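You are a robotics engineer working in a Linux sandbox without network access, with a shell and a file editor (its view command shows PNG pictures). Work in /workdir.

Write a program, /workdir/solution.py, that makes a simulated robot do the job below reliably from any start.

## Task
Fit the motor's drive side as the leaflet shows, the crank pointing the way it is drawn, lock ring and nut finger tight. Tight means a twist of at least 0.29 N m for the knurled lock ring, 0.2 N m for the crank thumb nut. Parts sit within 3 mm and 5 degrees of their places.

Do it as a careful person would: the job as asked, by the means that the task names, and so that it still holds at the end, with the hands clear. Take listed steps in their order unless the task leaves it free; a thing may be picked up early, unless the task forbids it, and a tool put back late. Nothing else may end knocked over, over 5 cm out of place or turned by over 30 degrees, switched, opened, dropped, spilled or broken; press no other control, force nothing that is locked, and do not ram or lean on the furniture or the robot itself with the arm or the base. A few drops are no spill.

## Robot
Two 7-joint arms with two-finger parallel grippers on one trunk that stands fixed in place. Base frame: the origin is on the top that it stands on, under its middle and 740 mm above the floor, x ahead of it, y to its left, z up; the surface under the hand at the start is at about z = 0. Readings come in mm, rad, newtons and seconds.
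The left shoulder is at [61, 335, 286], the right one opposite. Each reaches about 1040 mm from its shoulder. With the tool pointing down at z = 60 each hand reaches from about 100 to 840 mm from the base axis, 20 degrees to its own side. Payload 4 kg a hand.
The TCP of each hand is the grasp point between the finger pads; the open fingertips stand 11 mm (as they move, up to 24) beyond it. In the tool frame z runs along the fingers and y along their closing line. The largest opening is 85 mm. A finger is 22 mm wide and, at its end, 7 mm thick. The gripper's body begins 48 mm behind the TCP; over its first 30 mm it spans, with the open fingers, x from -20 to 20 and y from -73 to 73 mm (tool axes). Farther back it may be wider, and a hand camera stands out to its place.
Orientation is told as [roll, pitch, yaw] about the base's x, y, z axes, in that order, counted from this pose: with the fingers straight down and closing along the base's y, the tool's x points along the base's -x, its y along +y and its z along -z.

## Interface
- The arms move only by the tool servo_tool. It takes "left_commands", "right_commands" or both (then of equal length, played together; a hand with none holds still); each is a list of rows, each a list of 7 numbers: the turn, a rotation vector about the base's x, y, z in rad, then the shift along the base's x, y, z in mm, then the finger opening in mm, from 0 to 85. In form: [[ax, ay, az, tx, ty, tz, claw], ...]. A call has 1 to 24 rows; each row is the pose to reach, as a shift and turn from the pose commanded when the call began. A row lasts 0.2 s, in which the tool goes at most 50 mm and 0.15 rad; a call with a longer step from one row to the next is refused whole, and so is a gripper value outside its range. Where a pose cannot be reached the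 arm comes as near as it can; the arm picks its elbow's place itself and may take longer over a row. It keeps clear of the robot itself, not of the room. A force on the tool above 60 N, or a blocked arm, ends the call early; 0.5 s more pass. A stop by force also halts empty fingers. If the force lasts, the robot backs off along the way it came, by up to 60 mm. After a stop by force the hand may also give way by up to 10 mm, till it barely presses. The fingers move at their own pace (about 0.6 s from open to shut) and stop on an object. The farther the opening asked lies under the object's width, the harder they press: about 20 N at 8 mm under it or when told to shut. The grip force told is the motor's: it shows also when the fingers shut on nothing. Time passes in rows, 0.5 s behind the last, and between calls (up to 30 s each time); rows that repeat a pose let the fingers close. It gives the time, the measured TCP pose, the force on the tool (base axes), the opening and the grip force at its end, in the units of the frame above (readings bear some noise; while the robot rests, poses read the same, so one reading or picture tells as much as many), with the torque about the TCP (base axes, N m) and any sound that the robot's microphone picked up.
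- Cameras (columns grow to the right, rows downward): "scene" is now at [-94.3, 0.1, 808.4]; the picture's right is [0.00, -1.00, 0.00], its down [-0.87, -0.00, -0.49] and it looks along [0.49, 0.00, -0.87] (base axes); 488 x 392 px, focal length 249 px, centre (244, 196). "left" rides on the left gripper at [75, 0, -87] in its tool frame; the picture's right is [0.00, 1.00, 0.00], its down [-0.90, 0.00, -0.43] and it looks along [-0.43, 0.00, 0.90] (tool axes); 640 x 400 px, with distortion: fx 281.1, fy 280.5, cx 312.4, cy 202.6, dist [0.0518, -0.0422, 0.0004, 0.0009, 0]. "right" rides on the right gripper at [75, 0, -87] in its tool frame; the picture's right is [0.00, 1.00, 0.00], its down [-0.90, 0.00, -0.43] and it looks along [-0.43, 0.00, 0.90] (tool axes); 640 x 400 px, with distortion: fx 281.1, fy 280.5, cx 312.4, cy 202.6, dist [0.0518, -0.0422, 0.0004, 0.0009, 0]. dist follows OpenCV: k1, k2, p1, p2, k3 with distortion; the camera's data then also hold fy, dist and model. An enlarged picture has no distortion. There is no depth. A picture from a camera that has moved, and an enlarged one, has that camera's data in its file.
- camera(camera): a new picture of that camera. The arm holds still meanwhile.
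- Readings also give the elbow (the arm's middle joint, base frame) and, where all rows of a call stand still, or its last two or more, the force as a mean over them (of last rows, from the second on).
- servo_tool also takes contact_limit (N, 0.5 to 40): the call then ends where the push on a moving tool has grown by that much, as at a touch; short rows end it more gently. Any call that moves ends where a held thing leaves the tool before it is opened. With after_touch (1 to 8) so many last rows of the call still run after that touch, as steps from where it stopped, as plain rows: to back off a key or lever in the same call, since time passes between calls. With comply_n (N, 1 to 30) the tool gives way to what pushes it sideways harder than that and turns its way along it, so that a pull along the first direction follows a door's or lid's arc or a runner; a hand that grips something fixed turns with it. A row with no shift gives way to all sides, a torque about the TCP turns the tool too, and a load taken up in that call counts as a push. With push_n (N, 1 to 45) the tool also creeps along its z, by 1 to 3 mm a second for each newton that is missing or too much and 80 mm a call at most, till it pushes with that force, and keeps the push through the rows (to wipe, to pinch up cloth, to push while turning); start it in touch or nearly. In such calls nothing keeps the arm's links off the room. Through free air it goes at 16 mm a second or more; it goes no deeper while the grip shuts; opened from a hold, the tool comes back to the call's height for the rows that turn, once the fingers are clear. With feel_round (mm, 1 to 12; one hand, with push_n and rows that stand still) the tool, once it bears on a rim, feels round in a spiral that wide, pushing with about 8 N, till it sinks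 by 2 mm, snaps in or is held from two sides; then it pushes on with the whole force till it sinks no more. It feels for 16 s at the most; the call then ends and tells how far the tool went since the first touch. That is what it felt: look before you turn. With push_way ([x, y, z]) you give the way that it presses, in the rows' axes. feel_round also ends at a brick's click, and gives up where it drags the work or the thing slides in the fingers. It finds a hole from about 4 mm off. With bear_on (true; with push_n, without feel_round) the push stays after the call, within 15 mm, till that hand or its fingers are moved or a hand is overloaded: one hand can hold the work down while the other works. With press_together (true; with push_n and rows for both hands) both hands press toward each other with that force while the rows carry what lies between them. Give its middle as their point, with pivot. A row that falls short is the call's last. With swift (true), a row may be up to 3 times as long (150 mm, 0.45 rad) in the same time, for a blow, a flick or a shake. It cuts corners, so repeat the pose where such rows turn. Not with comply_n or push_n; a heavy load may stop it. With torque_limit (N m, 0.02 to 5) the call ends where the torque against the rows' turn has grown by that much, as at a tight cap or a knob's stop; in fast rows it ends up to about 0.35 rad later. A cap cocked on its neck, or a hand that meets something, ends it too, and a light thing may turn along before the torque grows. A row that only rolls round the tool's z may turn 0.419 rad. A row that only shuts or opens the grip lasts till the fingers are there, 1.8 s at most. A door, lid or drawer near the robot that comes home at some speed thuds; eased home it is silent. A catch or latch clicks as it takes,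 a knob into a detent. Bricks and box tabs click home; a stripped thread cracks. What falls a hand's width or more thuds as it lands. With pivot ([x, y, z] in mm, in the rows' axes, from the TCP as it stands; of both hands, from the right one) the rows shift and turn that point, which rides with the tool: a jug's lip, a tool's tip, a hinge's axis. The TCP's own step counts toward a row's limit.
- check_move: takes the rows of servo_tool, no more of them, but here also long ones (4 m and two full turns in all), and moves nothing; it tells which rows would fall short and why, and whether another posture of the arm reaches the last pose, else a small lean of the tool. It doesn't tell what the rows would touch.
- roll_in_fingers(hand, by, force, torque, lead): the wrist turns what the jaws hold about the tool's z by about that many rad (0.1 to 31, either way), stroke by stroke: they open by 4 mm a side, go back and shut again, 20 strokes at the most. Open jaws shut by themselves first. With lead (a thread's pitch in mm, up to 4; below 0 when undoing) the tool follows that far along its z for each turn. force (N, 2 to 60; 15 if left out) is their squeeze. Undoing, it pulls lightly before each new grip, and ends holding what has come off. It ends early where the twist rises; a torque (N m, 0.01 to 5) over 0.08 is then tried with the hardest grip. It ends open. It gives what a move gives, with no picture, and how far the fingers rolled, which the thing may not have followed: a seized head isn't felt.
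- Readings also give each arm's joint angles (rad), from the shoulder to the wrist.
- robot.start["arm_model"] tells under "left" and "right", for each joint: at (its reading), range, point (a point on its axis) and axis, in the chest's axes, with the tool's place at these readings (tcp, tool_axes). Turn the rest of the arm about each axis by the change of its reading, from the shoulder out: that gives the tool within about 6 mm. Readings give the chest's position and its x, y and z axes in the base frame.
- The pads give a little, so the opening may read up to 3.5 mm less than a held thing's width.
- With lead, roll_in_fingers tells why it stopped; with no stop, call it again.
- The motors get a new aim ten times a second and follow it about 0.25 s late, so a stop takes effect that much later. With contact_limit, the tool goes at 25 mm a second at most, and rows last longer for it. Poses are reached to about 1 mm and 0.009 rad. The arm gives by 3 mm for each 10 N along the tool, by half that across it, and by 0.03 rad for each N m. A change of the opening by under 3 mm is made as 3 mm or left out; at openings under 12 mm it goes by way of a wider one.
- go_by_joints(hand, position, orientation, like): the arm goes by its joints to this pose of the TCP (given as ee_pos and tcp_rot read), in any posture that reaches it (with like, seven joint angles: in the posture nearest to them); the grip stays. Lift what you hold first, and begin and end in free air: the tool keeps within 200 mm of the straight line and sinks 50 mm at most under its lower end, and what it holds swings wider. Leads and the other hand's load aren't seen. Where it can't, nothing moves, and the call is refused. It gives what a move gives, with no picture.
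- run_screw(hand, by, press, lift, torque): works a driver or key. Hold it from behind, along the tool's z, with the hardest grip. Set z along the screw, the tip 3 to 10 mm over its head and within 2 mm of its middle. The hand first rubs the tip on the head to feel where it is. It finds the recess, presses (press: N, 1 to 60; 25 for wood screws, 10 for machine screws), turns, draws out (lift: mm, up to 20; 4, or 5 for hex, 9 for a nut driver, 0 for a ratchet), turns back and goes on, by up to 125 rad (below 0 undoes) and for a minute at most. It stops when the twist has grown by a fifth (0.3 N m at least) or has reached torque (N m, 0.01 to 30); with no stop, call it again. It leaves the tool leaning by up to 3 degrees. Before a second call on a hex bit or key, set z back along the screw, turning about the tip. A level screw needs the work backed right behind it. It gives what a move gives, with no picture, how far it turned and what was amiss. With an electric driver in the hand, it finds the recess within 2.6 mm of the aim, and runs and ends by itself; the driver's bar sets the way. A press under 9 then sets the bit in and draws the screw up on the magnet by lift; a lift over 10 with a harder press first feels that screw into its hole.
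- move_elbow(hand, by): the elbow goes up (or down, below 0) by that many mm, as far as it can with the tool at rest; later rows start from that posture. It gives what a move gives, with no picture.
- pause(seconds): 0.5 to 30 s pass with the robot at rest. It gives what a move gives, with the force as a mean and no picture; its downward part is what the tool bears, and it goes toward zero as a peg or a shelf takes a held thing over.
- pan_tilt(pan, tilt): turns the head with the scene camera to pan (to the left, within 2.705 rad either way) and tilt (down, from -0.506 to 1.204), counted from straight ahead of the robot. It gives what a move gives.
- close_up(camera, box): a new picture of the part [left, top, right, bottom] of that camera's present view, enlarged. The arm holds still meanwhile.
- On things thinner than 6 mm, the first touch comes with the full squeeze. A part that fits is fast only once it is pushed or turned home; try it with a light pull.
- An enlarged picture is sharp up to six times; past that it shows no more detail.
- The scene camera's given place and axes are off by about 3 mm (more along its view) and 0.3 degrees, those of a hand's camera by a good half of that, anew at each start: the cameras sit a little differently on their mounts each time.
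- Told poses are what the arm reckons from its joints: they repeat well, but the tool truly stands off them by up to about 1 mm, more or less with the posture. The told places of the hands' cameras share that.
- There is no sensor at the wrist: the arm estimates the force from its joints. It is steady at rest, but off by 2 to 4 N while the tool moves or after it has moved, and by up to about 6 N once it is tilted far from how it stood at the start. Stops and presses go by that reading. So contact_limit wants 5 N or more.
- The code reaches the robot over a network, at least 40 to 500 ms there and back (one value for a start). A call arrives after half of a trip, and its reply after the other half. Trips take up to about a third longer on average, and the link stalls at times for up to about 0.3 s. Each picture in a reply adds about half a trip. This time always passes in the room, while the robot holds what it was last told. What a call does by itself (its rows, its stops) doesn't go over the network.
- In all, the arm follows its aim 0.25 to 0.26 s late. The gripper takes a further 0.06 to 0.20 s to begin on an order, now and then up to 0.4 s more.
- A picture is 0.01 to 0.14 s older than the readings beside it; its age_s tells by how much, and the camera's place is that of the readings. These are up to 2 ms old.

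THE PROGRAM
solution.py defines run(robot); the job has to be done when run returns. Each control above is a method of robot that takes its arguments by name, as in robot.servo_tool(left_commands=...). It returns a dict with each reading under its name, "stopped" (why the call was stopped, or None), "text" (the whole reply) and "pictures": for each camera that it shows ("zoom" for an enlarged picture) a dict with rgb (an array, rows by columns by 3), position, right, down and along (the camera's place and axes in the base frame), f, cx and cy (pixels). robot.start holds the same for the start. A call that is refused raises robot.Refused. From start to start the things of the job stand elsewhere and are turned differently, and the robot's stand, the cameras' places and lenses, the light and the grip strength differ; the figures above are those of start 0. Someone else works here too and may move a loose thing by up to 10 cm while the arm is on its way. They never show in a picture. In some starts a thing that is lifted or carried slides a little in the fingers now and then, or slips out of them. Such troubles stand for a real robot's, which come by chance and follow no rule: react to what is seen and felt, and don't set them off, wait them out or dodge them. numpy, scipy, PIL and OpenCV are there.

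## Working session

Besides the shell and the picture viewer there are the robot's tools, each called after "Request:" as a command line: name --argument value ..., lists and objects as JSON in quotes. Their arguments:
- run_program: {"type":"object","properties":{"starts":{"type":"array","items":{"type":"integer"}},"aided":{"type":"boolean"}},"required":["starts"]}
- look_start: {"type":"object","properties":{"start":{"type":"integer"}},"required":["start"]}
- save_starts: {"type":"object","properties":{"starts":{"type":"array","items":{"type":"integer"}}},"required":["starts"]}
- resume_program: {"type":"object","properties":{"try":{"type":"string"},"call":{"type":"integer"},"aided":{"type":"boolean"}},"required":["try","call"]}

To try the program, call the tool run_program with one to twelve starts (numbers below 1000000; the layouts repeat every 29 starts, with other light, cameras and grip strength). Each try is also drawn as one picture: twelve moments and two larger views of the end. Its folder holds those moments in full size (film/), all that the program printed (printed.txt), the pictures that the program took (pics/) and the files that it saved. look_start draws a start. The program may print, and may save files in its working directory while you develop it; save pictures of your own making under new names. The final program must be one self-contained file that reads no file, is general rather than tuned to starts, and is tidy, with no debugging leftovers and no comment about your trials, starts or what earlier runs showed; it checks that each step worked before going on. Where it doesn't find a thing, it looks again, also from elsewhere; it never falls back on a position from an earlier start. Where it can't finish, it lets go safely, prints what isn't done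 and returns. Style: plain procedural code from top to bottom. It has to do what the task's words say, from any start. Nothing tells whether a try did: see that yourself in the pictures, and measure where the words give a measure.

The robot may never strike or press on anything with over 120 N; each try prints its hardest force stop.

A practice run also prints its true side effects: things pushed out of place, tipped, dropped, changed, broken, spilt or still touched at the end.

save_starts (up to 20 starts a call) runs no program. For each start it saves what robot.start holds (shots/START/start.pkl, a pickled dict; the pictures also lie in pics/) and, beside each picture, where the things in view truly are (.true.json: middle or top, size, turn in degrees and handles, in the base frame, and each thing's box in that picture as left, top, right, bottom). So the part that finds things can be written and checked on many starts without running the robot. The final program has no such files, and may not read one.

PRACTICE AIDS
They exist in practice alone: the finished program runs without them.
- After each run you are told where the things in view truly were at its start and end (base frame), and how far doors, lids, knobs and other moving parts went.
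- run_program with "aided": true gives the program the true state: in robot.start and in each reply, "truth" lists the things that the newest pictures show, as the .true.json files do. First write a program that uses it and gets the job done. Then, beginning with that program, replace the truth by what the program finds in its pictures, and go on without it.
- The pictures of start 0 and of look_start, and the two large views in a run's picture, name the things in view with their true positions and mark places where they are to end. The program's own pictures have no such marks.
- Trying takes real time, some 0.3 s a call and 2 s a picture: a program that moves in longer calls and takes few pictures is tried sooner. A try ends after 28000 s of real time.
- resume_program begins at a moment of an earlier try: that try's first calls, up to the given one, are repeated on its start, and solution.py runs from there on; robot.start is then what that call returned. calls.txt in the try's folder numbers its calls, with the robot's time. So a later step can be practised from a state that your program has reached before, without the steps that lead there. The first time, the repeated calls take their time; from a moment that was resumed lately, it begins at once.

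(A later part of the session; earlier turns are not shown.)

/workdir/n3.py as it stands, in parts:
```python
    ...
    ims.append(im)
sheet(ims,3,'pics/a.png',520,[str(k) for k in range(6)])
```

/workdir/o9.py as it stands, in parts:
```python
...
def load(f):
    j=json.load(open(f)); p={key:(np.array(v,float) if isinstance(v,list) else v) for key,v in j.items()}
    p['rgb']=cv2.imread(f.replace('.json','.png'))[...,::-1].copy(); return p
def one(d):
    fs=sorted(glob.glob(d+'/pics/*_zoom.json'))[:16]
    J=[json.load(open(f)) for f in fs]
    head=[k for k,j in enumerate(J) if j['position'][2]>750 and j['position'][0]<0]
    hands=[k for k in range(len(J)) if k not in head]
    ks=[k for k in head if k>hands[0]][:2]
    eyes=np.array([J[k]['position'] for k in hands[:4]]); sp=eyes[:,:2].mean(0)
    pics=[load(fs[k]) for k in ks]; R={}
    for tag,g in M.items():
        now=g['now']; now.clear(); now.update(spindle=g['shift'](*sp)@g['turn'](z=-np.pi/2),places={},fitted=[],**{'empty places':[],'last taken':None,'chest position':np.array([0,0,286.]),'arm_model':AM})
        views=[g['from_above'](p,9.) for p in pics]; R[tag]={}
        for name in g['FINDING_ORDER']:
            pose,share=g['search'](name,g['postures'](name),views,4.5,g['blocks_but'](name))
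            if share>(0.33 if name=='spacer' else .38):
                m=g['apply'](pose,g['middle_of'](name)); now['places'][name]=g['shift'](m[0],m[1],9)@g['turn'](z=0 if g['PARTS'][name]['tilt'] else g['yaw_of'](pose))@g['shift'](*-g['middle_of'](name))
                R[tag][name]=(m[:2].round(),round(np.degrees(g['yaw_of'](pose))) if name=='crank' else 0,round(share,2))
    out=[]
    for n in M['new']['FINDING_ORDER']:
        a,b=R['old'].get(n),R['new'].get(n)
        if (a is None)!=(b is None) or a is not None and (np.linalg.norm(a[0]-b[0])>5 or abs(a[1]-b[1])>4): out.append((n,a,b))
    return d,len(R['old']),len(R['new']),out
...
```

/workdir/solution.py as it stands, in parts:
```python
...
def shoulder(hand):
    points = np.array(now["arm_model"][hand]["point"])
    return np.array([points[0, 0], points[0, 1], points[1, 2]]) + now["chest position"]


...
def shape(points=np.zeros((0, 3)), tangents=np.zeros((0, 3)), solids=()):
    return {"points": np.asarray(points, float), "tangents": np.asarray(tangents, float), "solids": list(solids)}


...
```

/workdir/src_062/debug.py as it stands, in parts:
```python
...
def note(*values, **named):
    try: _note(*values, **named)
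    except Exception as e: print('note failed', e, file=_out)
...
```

Request:
run_program --starts '[2918,1161,5804,5805,5810,5812,5814,5816,5819,5821,5823,5827]' --aided false

```text
start 2918: the program ran to its end; ended at 975 s after 330 calls; force stops 0; side effects: none; picture: runs/065_start2918/film.png
truly, at the start (base frame, mm): dust seal middle [242.0, 191.0, 14.0], turned 63.0 degrees; chainring spacer middle [176.0, -187.0, 5.0], turned 17.0 degrees; dished chainring middle [415.0, 175.0, 21.0], turned -78.0 degrees; chain guard middle [419.0, -369.0, 20.0], turned -82.0 degrees; spindle bush middle [242.0, -371.0, 14.0], turned 167.0 degrees; short crank middle [237.0, 38.0, 18.0], turned 66.0 degrees; knurled lock ring middle [230.0, -285.0, 12.0], turned -120.0 degrees; crank thumb nut middle [280.0, -136.0, 16.0], turned -61.0 degrees; cradled motor middle [405.0, -56.0, 113.0], turned -90.0 degrees; motor leaflet middle [631.0, 204.0, 133.0], turned -91.0 degrees; drive kit board middle [375.0, -60.0, 5.0], turned -90.0 degrees
truly, at the end (base frame, mm): dust seal middle [405.0, -85.0, 131.0], turned 66.0 degrees; chainring spacer middle [405.0, -85.0, 140.0], turned 20.0 degrees; dished chainring middle [405.0, -85.0, 143.0], turned -91.0 degrees; chain guard middle [405.0, -85.0, 154.0], turned -89.0 degrees; spindle bush middle [404.0, -85.0, 182.0], turned -146.0 degrees; short crank middle [404.0, -159.0, 196.0], turned -90.0 degrees; knurled lock ring middle [405.0, -85.0, 171.0], turned 171.0 degrees; crank thumb nut middle [405.0, -85.0, 212.0], turned -109.0 degrees; motor leaflet middle [631.0, 204.0, 133.0], turned -91.0 degrees
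The drive side is fitted and finger tight.

start 1161: the program ran to its end; ended at 1608 s after 418 calls; force stops 0; side effects: none; picture: runs/065_start1161/film.png
truly, at the start (base frame, mm): dust seal middle [147.0, 234.0, 5.0], turned 171.0 degrees; chainring spacer middle [308.0, -171.0, 14.0], turned 10.0 degrees; dished chainring middle [415.0, 225.0, 21.0], turned -78.0 degrees; chain guard middle [501.0, -284.0, 20.0], turned 1.0 degrees; spindle bush middle [161.0, -335.0, 5.0], turned -2.0 degrees; short crank middle [283.0, 176.0, 18.0], turned -99.0 degrees; knurled lock ring middle [173.0, -131.0, 6.0], turned -63.0 degrees; crank thumb nut middle [234.0, 24.0, 12.0], turned -158.0 degrees; cradled motor middle [405.0, -6.0, 113.0], turned -90.0 degrees; motor leaflet middle [625.0, 260.0, 133.0], turned -90.0 degrees; drive kit board middle [375.0, -10.0, 5.0], turned -90.0 degrees
truly, at the end (base frame, mm): chainring spacer middle [404.0, -35.0, 140.0], turned 22.0 degrees; dished chainring middle [405.0, -35.0, 143.0], turned -91.0 degrees; chain guard middle [405.0, -35.0, 154.0], turned 28.0 degrees; short crank middle [404.0, -109.0, 196.0], turned -90.0 degrees; knurled lock ring middle [405.0, -35.0, 171.0], turned -80.0 degrees; crank thumb nut middle [405.0, -35.0, 212.0], turned 91.0 degrees; motor leaflet middle [625.0, 260.0, 133.0], turned -90.0 degrees; cradled motor middle [405.0, -6.0, 113.0], turned -91.0 degrees
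The drive side is fitted and finger tight.

start 5804: the program ran to its end; ended at 1062 s after 311 calls; force stops 0; side effects: none; picture: runs/065_start5804/film.png
truly, at the start (base frame, mm): dust seal middle [158.0, 290.0, 5.0], turned -106.0 degrees; chainring spacer middle [164.0, -164.0, 5.0], turned -112.0 degrees; dished chainring middle [415.0, 307.0, 21.0], turned -106.0 degrees; chain guard middle [460.0, -327.0, 20.0], turned -97.0 degrees; spindle bush middle [278.0, -378.0, 10.0], turned -69.0 degrees; short crank middle [199.0, 181.0, 15.0], turned 179.0 degrees; knurled lock ring middle [289.0, -161.0, 15.0], turned 140.0 degrees; crank thumb nut middle [161.0, -73.0, 7.0], turned 78.0 degrees; cradled motor middle [405.0, -6.0, 113.0], turned -90.0 degrees; drive kit board middle [375.0, -10.0, 5.0], turned -90.0 degrees; motor leaflet middle [633.0, 250.0, 133.0], turned -90.0 degrees
truly, at the end (base frame, mm): dust seal middle [405.0, -35.0, 131.0], turned -112.0 degrees; chainring spacer middle [404.0, -35.0, 140.0], turned -114.0 degrees; dished chainring middle [404.0, -35.0, 143.0], turned -92.0 degrees; chain guard middle [404.0, -35.0, 154.0], turned -92.0 degrees; spindle bush middle [405.0, -35.0, 182.0], turned -40.0 degrees; short crank middle [404.0, -109.0, 196.0], turned -91.0 degrees; knurled lock ring middle [405.0, -35.0, 171.0], turned 116.0 degrees; crank thumb nut middle [405.0, -35.0, 212.0], turned 13.0 degrees; motor leaflet middle [633.0, 250.0, 133.0], turned -90.0 degrees; cradled motor middle [405.0, -5.0, 113.0], turned -91.0 degrees
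The drive side is fitted and finger tight.

start 5805: the program ran to its end; ended at 982 s after 373 calls; force stops 0; side effects: none; picture: runs/065_start5805/film.png
truly, at the start (base frame, mm): dust seal middle [285.0, 290.0, 14.0], turned -90.0 degrees; chainring spacer middle [295.0, 16.0, 14.0], turned 94.0 degrees; dished chainring middle [415.0, 225.0, 21.0], turned -78.0 degrees; chain guard middle [438.0, -277.0, 20.0], turned -71.0 degrees; spindle bush middle [233.0, -308.0, 10.0], turned -58.0 degrees; short crank middle [275.0, 151.0, 18.0], turned -90.0 degrees; knurled lock ring middle [95.0, -91.0, 6.0], turned 104.0 degrees; crank thumb nut middle [231.0, 8.0, 11.0], turned 80.0 degrees; motor leaflet middle [625.0, 260.0, 133.0], turned -90.0 degrees; cradled motor middle [405.0, -5.0, 113.0], turned -90.0 degrees; drive kit board middle [375.0, -10.0, 5.0], turned -90.0 degrees
truly, at the end (base frame, mm): dust seal middle [405.0, -35.0, 131.0], turned -95.0 degrees; chainring spacer middle [405.0, -34.0, 140.0], turned 79.0 degrees; dished chainring middle [405.0, -35.0, 143.0], turned -90.0 degrees; chain guard middle [405.0, -35.0, 154.0], turned -91.0 degrees; short crank middle [404.0, -109.0, 196.0], turned -91.0 degrees; knurled lock ring middle [405.0, -35.0, 171.0], turned 137.0 degrees; crank thumb nut middle [405.0, -35.0, 212.0], turned -40.0 degrees; motor leaflet middle [625.0, 260.0, 133.0], turned -90.0 degrees; cradled motor middle [405.0, -6.0, 113.0], turned -90.0 degrees
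Trying again, as the lock ring is not where it was
The drive side is fitted and finger tight.

start 5810: the program ran to its end; ended at 1111 s after 419 calls; force stops 0; side effects: none; picture: runs/065_start5810/film.png
truly, at the start (base frame, mm): dust seal middle [237.0, 327.0, 13.0], turned 6.0 degrees; chainring spacer middle [271.0, -119.0, 14.0], turned 87.0 degrees; dished chainring middle [400.0, 270.0, 21.0], turned 180.0 degrees; chain guard middle [415.0, -245.0, 20.0], turned -107.0 degrees; spindle bush middle [182.0, -362.0, 5.0], turned -97.0 degrees; short crank middle [211.0, 137.0, 16.0], turned -176.0 degrees; knurled lock ring middle [252.0, -210.0, 15.0], turned 162.0 degrees; crank thumb nut middle [241.0, 31.0, 16.0], turned 133.0 degrees; cradled motor middle [405.0, -5.0, 113.0], turned -90.0 degrees; drive kit board middle [375.0, -10.0, 5.0], turned -90.0 degrees; motor leaflet middle [625.0, 260.0, 133.0], turned -90.0 degrees
truly, at the end (base frame, mm): dust seal middle [405.0, -35.0, 131.0], turned -38.0 degrees; chainring spacer middle [405.0, -35.0, 140.0], turned 87.0 degrees; dished chainring middle [405.0, -35.0, 143.0], turned -150.0 degrees; chain guard middle [405.0, -35.0, 154.0], turned -90.0 degrees; short crank middle [405.0, -109.0, 196.0], turned -90.0 degrees; knurled lock ring middle [405.0, -35.0, 171.0], turned 146.0 degrees; crank thumb nut middle [405.0, -35.0, 212.0], turned 56.0 degrees; motor leaflet middle [625.0, 260.0, 133.0], turned -90.0 degrees; cradled motor middle [405.0, -5.0, 113.0], turned -90.0 degrees
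Trying again, as the left arm was stopped: stopped in row 4 (left hand): the held thing left the tool; the commanded pose is now the measured one
Trying again, as the right arm was stopped: stopped in row 20 (right hand): the held thing left the tool; the commanded pose is now the measured one
Trying again, as the crank is not to be seen in the fingers
Trying again, as the right arm was stopped: stopped in row 4 (right hand): the held thing left the tool; the commanded pose is now the measured one
The drive side is fitted and finger tight.

start 5812: the program ran to its end; ended at 1337 s after 360 calls; force stops 0; side effects: none; picture: runs/065_start5812/film.png
truly, at the start (base frame, mm): dust seal middle [229.0, 382.0, 14.0], turned -81.0 degrees; chainring spacer middle [164.0, 22.0, 5.0], turned 7.0 degrees; dished chainring middle [365.0, 275.0, 21.0], turned -78.0 degrees; chain guard middle [394.0, -199.0, 20.0], turned -107.0 degrees; spindle bush middle [176.0, -304.0, 5.0], turned -173.0 degrees; short crank middle [162.0, 172.0, 9.0], turned -87.0 degrees; knurled lock ring middle [233.0, -56.0, 15.0], turned -67.0 degrees; crank thumb nut middle [91.0, -58.0, 7.0], turned 10.0 degrees; motor leaflet middle [575.0, 310.0, 133.0], turned -90.0 degrees; cradled motor middle [355.0, 45.0, 113.0], turned -90.0 degrees; drive kit board middle [325.0, 40.0, 5.0], turned -90.0 degrees
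truly, at the end (base frame, mm): dished chainring middle [355.0, 15.0, 143.0], turned -91.0 degrees; chain guard middle [355.0, 15.0, 154.0], turned -91.0 degrees; short crank middle [355.0, -59.0, 196.0], turned -90.0 degrees; knurled lock ring middle [355.0, 15.0, 171.0], turned -91.0 degrees; crank thumb nut middle [355.0, 15.0, 212.0], turned 96.0 degrees; motor leaflet middle [575.0, 310.0, 133.0], turned -90.0 degrees; cradled motor middle [355.0, 45.0, 113.0], turned -91.0 degrees
The drive side is fitted and finger tight.

start 5814: the program ran to its end; ended at 746 s after 289 calls; force stops 0; side effects: none; picture: runs/065_start5814/film.png
truly, at the start (base frame, mm): dust seal middle [276.0, 310.0, 14.0], turned -100.0 degrees; chainring spacer middle [132.0, -81.0, 5.0], turned 32.0 degrees; dished chainring middle [423.0, 274.0, 21.0], turned -95.0 degrees; chain guard middle [419.0, -293.0, 20.0], turned -166.0 degrees; spindle bush middle [246.0, -355.0, 14.0], turned -14.0 degrees; short crank middle [142.0, 182.0, 9.0], turned 111.0 degrees; knurled lock ring middle [280.0, -225.0, 15.0], turned 90.0 degrees; crank thumb nut middle [297.0, 58.0, 16.0], turned -159.0 degrees; cradled motor middle [405.0, -5.0, 113.0], turned -90.0 degrees; motor leaflet middle [625.0, 260.0, 133.0], turned -90.0 degrees; drive kit board middle [375.0, -10.0, 5.0], turned -90.0 degrees
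truly, at the end (base frame, mm): dust seal middle [405.0, -35.0, 131.0], turned -99.0 degrees; dished chainring middle [405.0, -35.0, 143.0], turned -90.0 degrees; chain guard middle [405.0, -35.0, 154.0], turned -151.0 degrees; spindle bush middle [405.0, -35.0, 182.0], turned 31.0 degrees; short crank middle [405.0, -109.0, 196.0], turned -90.0 degrees; knurled lock ring middle [405.0, -35.0, 171.0], turned 65.0 degrees; crank thumb nut middle [405.0, -35.0, 212.0], turned 133.0 degrees; motor leaflet middle [625.0, 260.0, 133.0], turned -90.0 degrees; cradled motor middle [405.0, -5.0, 113.0], turned -90.0 degrees
Trying again, as the seal is not where it was
The drive side is fitted and finger tight.

start 5816: the program ran to its end; ended at 1010 s after 349 calls; force stops 0; side effects: none; picture: runs/065_start5816/film.png
truly, at the start (base frame, mm): dust seal middle [149.0, 266.0, 5.0], turned -56.0 degrees; chainring spacer middle [148.0, -169.0, 5.0], turned -172.0 degrees; dished chainring middle [415.0, 125.0, 21.0], turned -78.0 degrees; chain guard middle [476.0, -425.0, 19.0], turned -28.0 degrees; short crank middle [292.0, -10.0, 18.0], turned 89.0 degrees; knurled lock ring middle [249.0, -319.0, 15.0], turned -152.0 degrees; crank thumb nut middle [224.0, -53.0, 7.0], turned 21.0 degrees; motor leaflet middle [624.0, 170.0, 133.0], turned -90.0 degrees; cradled motor middle [405.0, -105.0, 113.0], turned -90.0 degrees; drive kit board middle [375.0, -110.0, 5.0], turned -90.0 degrees
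truly, at the end (base frame, mm): dished chainring middle [405.0, -135.0, 143.0], turned -150.0 degrees; chain guard middle [405.0, -135.0, 154.0], turned -31.0 degrees; short crank middle [405.0, -209.0, 196.0], turned -90.0 degrees; knurled lock ring middle [405.0, -135.0, 171.0], turned -126.0 degrees; crank thumb nut middle [405.0, -135.0, 212.0], turned -24.0 degrees; motor leaflet middle [624.0, 170.0, 133.0], turned -90.0 degrees
The drive side is fitted and finger tight.

start 5819: the program ran to its end; ended at 1635 s after 389 calls; force stops 0; side effects: none; picture: runs/065_start5819/film.png
truly, at the start (base frame, mm): dust seal middle [184.0, 268.0, 5.0], turned 158.0 degrees; chainring spacer middle [167.0, -170.0, 5.0], turned 140.0 degrees; dished chainring middle [412.0, 254.0, 21.0], turned -178.0 degrees; chain guard middle [463.0, -328.0, 20.0], turned -15.0 degrees; spindle bush middle [331.0, -354.0, 14.0], turned 64.0 degrees; short crank middle [223.0, 158.0, 17.0], turned 10.0 degrees; knurled lock ring middle [165.0, -64.0, 6.0], turned -75.0 degrees; crank thumb nut middle [300.0, -71.0, 16.0], turned -103.0 degrees; cradled motor middle [405.0, -5.0, 113.0], turned -90.0 degrees; drive kit board middle [375.0, -10.0, 5.0], turned -90.0 degrees; motor leaflet middle [625.0, 260.0, 133.0], turned -90.0 degrees
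truly, at the end (base frame, mm): dust seal middle [405.0, -35.0, 131.0], turned 111.0 degrees; chainring spacer middle [405.0, -36.0, 140.0], turned 141.0 degrees; dished chainring middle [405.0, -35.0, 143.0], turned -152.0 degrees; chain guard middle [405.0, -35.0, 154.0], turned 28.0 degrees; spindle bush middle [405.0, -35.0, 182.0], turned 61.0 degrees; short crank middle [404.0, -109.0, 196.0], turned -91.0 degrees; knurled lock ring middle [405.0, -35.0, 171.0], turned -94.0 degrees; crank thumb nut middle [405.0, -35.0, 212.0], turned 177.0 degrees; motor leaflet middle [625.0, 260.0, 133.0], turned -90.0 degrees; cradled motor middle [406.0, -6.0, 113.0], turned -91.0 degrees
The drive side is fitted and finger tight.

start 5821: the program ran to its end; ended at 957 s after 321 calls; force stops 0; side effects: none; picture: runs/065_start5821/film.png
truly, at the start (base frame, mm): dust seal middle [185.0, 289.0, 5.0], turned 159.0 degrees; chainring spacer middle [230.0, 50.0, 11.0], turned -173.0 degrees; dished chainring middle [415.0, 225.0, 21.0], turned -78.0 degrees; chain guard middle [406.0, -361.0, 20.0], turned 88.0 degrees; spindle bush middle [232.0, -416.0, 5.0], turned 104.0 degrees; short crank middle [151.0, 173.0, 9.0], turned -151.0 degrees; knurled lock ring middle [179.0, -105.0, 6.0], turned 44.0 degrees; crank thumb nut middle [281.0, -185.0, 16.0], turned -149.0 degrees; cradled motor middle [405.0, -6.0, 113.0], turned -90.0 degrees; motor leaflet middle [635.0, 225.0, 133.0], turned -90.0 degrees; drive kit board middle [375.0, -10.0, 5.0], turned -90.0 degrees
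truly, at the end (base frame, mm): chainring spacer middle [405.0, -34.0, 140.0], turned 171.0 degrees; dished chainring middle [405.0, -35.0, 143.0], turned -90.0 degrees; chain guard middle [405.0, -35.0, 154.0], turned 90.0 degrees; short crank middle [405.0, -109.0, 196.0], turned -90.0 degrees; knurled lock ring middle [405.0, -35.0, 171.0], turned 21.0 degrees; crank thumb nut middle [405.0, -35.0, 212.0], turned 135.0 degrees; motor leaflet middle [635.0, 225.0, 133.0], turned -90.0 degrees; cradled motor middle [405.0, -5.0, 113.0], turned -90.0 degrees
The drive side is fitted and finger tight.

start 5823: the program ran to its end; ended at 1043 s after 329 calls; force stops 0; side effects: none; picture: runs/065_start5823/film.png
truly, at the start (base frame, mm): dust seal middle [226.0, 348.0, 10.0], turned -9.0 degrees; chainring spacer middle [285.0, -140.0, 14.0], turned -90.0 degrees; dished chainring middle [415.0, 225.0, 21.0], turned -78.0 degrees; chain guard middle [458.0, -298.0, 20.0], turned 138.0 degrees; spindle bush middle [294.0, -245.0, 14.0], turned -48.0 degrees; short crank middle [275.0, 151.0, 18.0], turned -90.0 degrees; knurled lock ring middle [163.0, -109.0, 6.0], turned -85.0 degrees; crank thumb nut middle [213.0, 58.0, 7.0], turned 26.0 degrees; cradled motor middle [405.0, -6.0, 113.0], turned -90.0 degrees; motor leaflet middle [625.0, 260.0, 133.0], turned -90.0 degrees; drive kit board middle [375.0, -10.0, 5.0], turned -90.0 degrees
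truly, at the end (base frame, mm): dust seal middle [405.0, -35.0, 131.0], turned 13.0 degrees; chainring spacer middle [405.0, -35.0, 140.0], turned -69.0 degrees; dished chainring middle [405.0, -35.0, 143.0], turned -91.0 degrees; chain guard middle [405.0, -35.0, 154.0], turned 149.0 degrees; short crank middle [404.0, -109.0, 196.0], turned -90.0 degrees; knurled lock ring middle [405.0, -35.0, 171.0], turned -97.0 degrees; crank thumb nut middle [405.0, -35.0, 212.0], turned -38.0 degrees; motor leaflet middle [625.0, 260.0, 133.0], turned -90.0 degrees; cradled motor middle [405.0, -5.0, 113.0], turned -90.0 degrees
Trying again, as the left arm was stopped: stopped in row 9 (left hand): the held thing left the tool; the commanded pose is now the measured one
Trying again, as the seal slipped out
Trying again, as the spacer is not where it was
The drive side is fitted and finger tight.

start 5827: the program ran to its end; ended at 954 s after 350 calls; force stops 0; side effects: none; picture: runs/065_start5827/film.png
truly, at the start (base frame, mm): dust seal middle [197.0, 316.0, 10.0], turned -98.0 degrees; chainring spacer middle [78.0, -122.0, 5.0], turned 109.0 degrees; dished chainring middle [365.0, 175.0, 21.0], turned -78.0 degrees; chain guard middle [387.0, -319.0, 20.0], turned -130.0 degrees; spindle bush middle [213.0, -312.0, 14.0], turned -45.0 degrees; short crank middle [225.0, 101.0, 18.0], turned -90.0 degrees; knurled lock ring middle [224.0, -113.0, 15.0], turned -95.0 degrees; crank thumb nut middle [175.0, -22.0, 7.0], turned 4.0 degrees; motor leaflet middle [577.0, 231.0, 133.0], turned -89.0 degrees; cradled motor middle [355.0, -55.0, 113.0], turned -90.0 degrees; drive kit board middle [325.0, -60.0, 5.0], turned -90.0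 degrees
truly, at the end (base frame, mm): dished chainring middle [354.0, -85.0, 143.0], turned -90.0 degrees; chain guard middle [354.0, -85.0, 154.0], turned -91.0 degrees; short crank middle [354.0, -159.0, 196.0], turned -90.0 degrees; knurled lock ring middle [355.0, -85.0, 171.0], turned -53.0 degrees; crank thumb nut middle [355.0, -85.0, 212.0], turned -108.0 degrees; motor leaflet middle [577.0, 231.0, 133.0], turned -89.0 degrees
Trying again, as the right arm was stopped: stopped in row 2 (right hand): the held thing left the tool; the commanded pose is now the measured one
The drive side is fitted and finger tight.
```

```bash
cd /workdir; python3 - <<'E'
import cv2,numpy as np,glob,json
rows=[]
for s in (5805,5810,5812,5814,5816,5821,5823,5827):
    d='runs/065_start%d'%s
    fs=[f for f in sorted(glob.glob(d+'/pics/*_zoom.json')) if abs(json.load(open(f))['position'][2]-359)<3.5]
    T=[]
    for f in fs[:11]:
        im=cv2.imread(f.replace('.json','.png')); h,w=im.shape[:2]; im=cv2.resize(im[:,(w-h)//2:(w+h)//2],(160,160)); cv2.putText(im,'%d %s'%(s,f[-13:-10]),(2,12),0,.4,(0,255,255),1); T.append(im)
    T+=[np.zeros((160,160,3),np.uint8)]*(11-len(T)); rows.append(np.hstack(T))
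cv2.imwrite('pics/a.png',np.vstack(rows))
E
cmp solution.py runs/065_start5827/solution.py && echo same; grep -c "note(\|open(" solution.py; grep -n "#" solution.py | cut -c1-110
```

```text
same
0
18:# Heights of the board, the motor's plate and the spindle's steps, and the walls' distances from the spindl
21:# How far from a grip the hand stops to look, and how high the TCP stays over the spindle and, at the least
28:# The parts in the leaflet's order. seat: the underside's height when fitted; entry: where its close fit be
29:# face, tint: radius and colour of the top face; tilt: how far a ring may tip over an edge, 0 for parts tha
30:# width, opening: of the fingers in and before the grip; tips, grip top: the heights between which they may
50:# The newest readings, and what is known of the things and of what the hands hold.
58:# ---------------------------------------------------------------- frames
107:# ---------------------------------------------------------------- the arms
279:# ---------------------------------------------------------------- pictures
330:# ---------------------------------------------------------------- shapes, as the edges that a camera sees
420:# ---------------------------------------------------------------- fitting shapes to pictures
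591:# ---------------------------------------------------------------- choosing a grip
798:# ---------------------------------------------------------------- finding things
1071:# ---------------------------------------------------------------- taking and setting down
1247:# ---------------------------------------------------------------- fitting
```

View /workdir/pics/a.png

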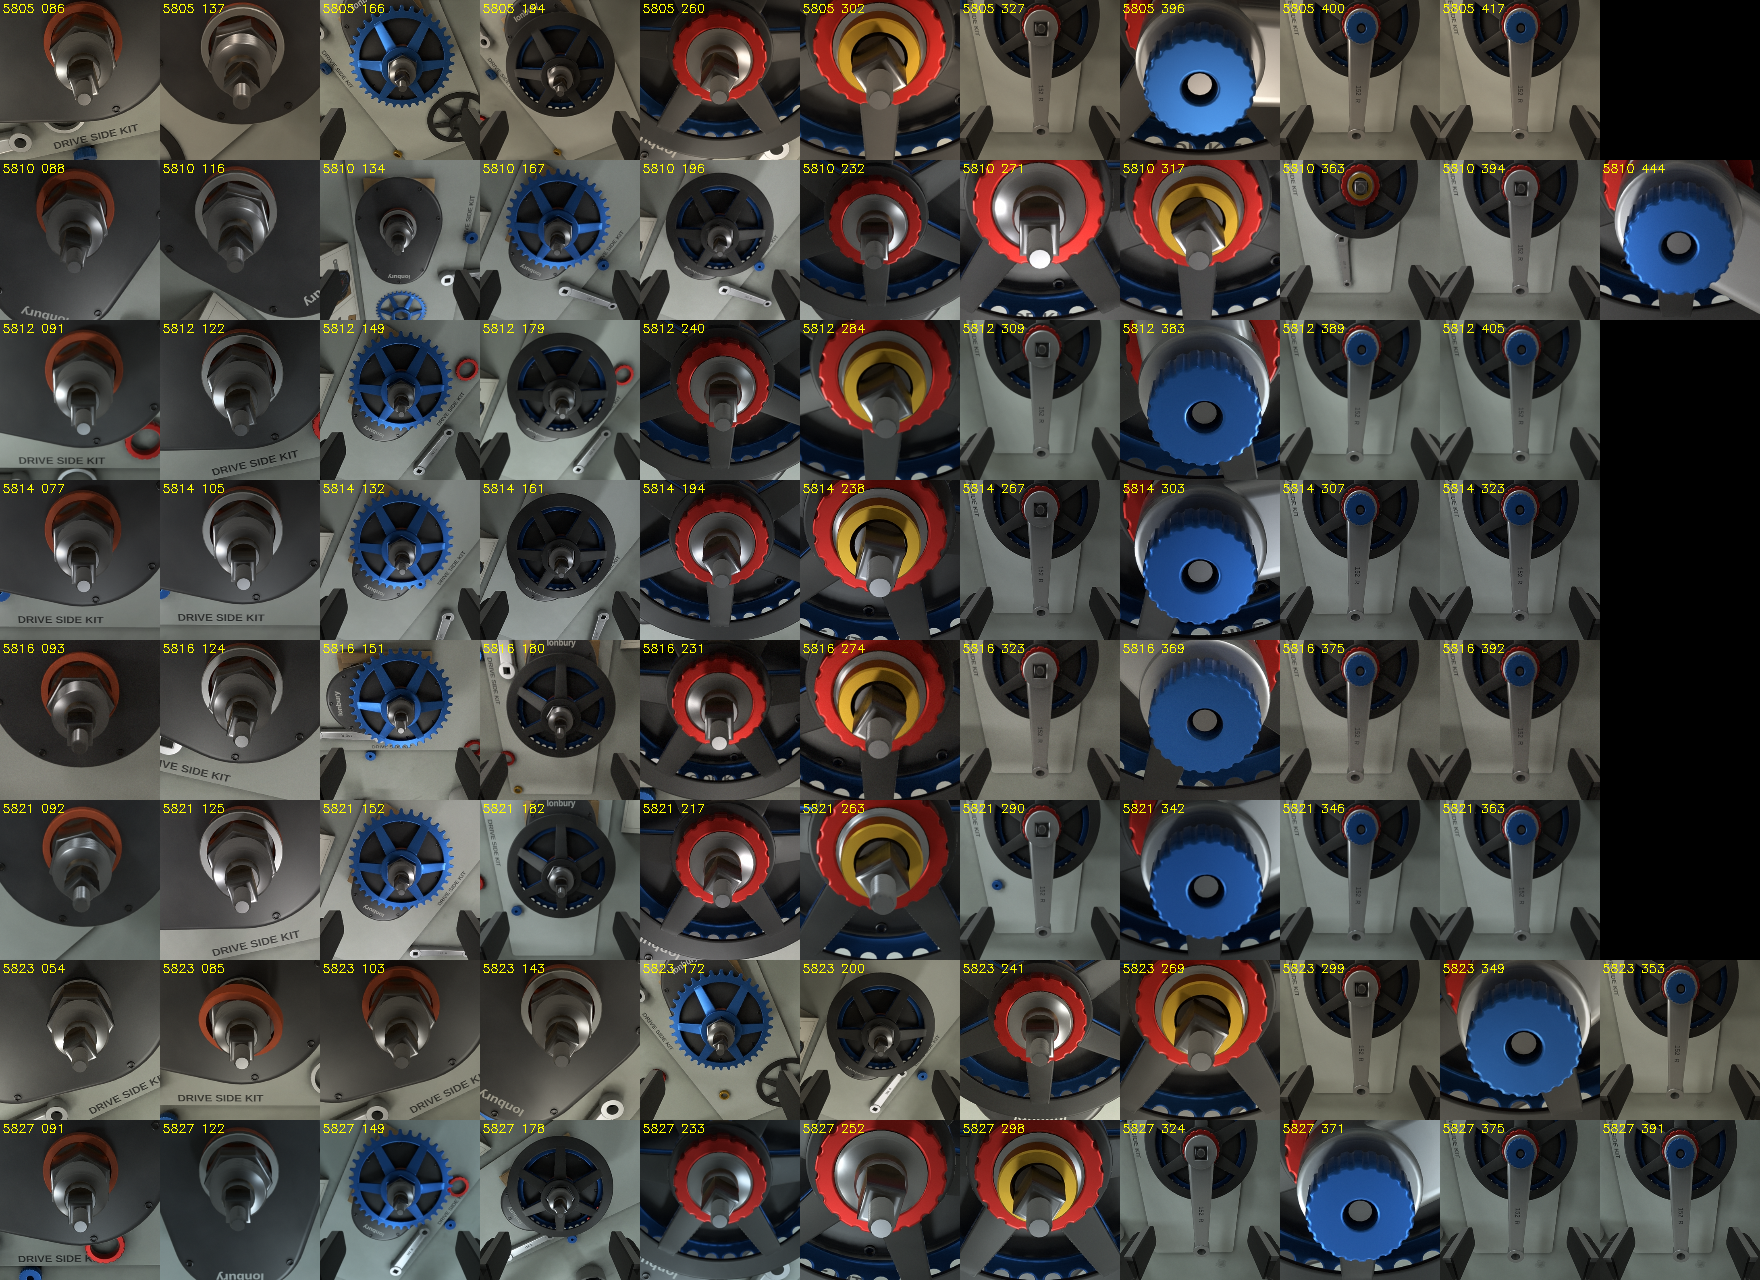

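View /workdir/runs/065_start5810/film.png

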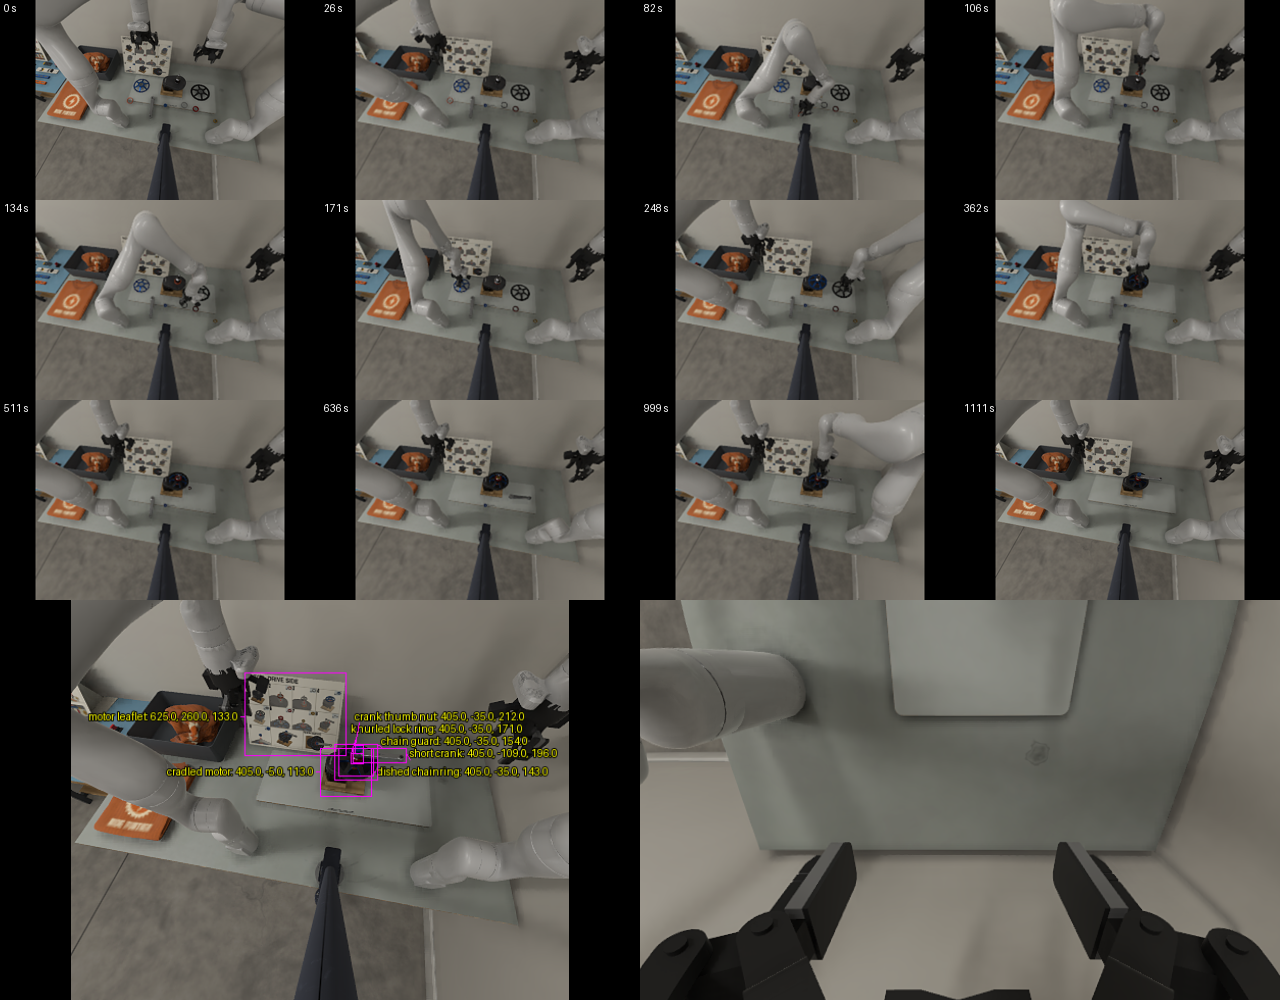

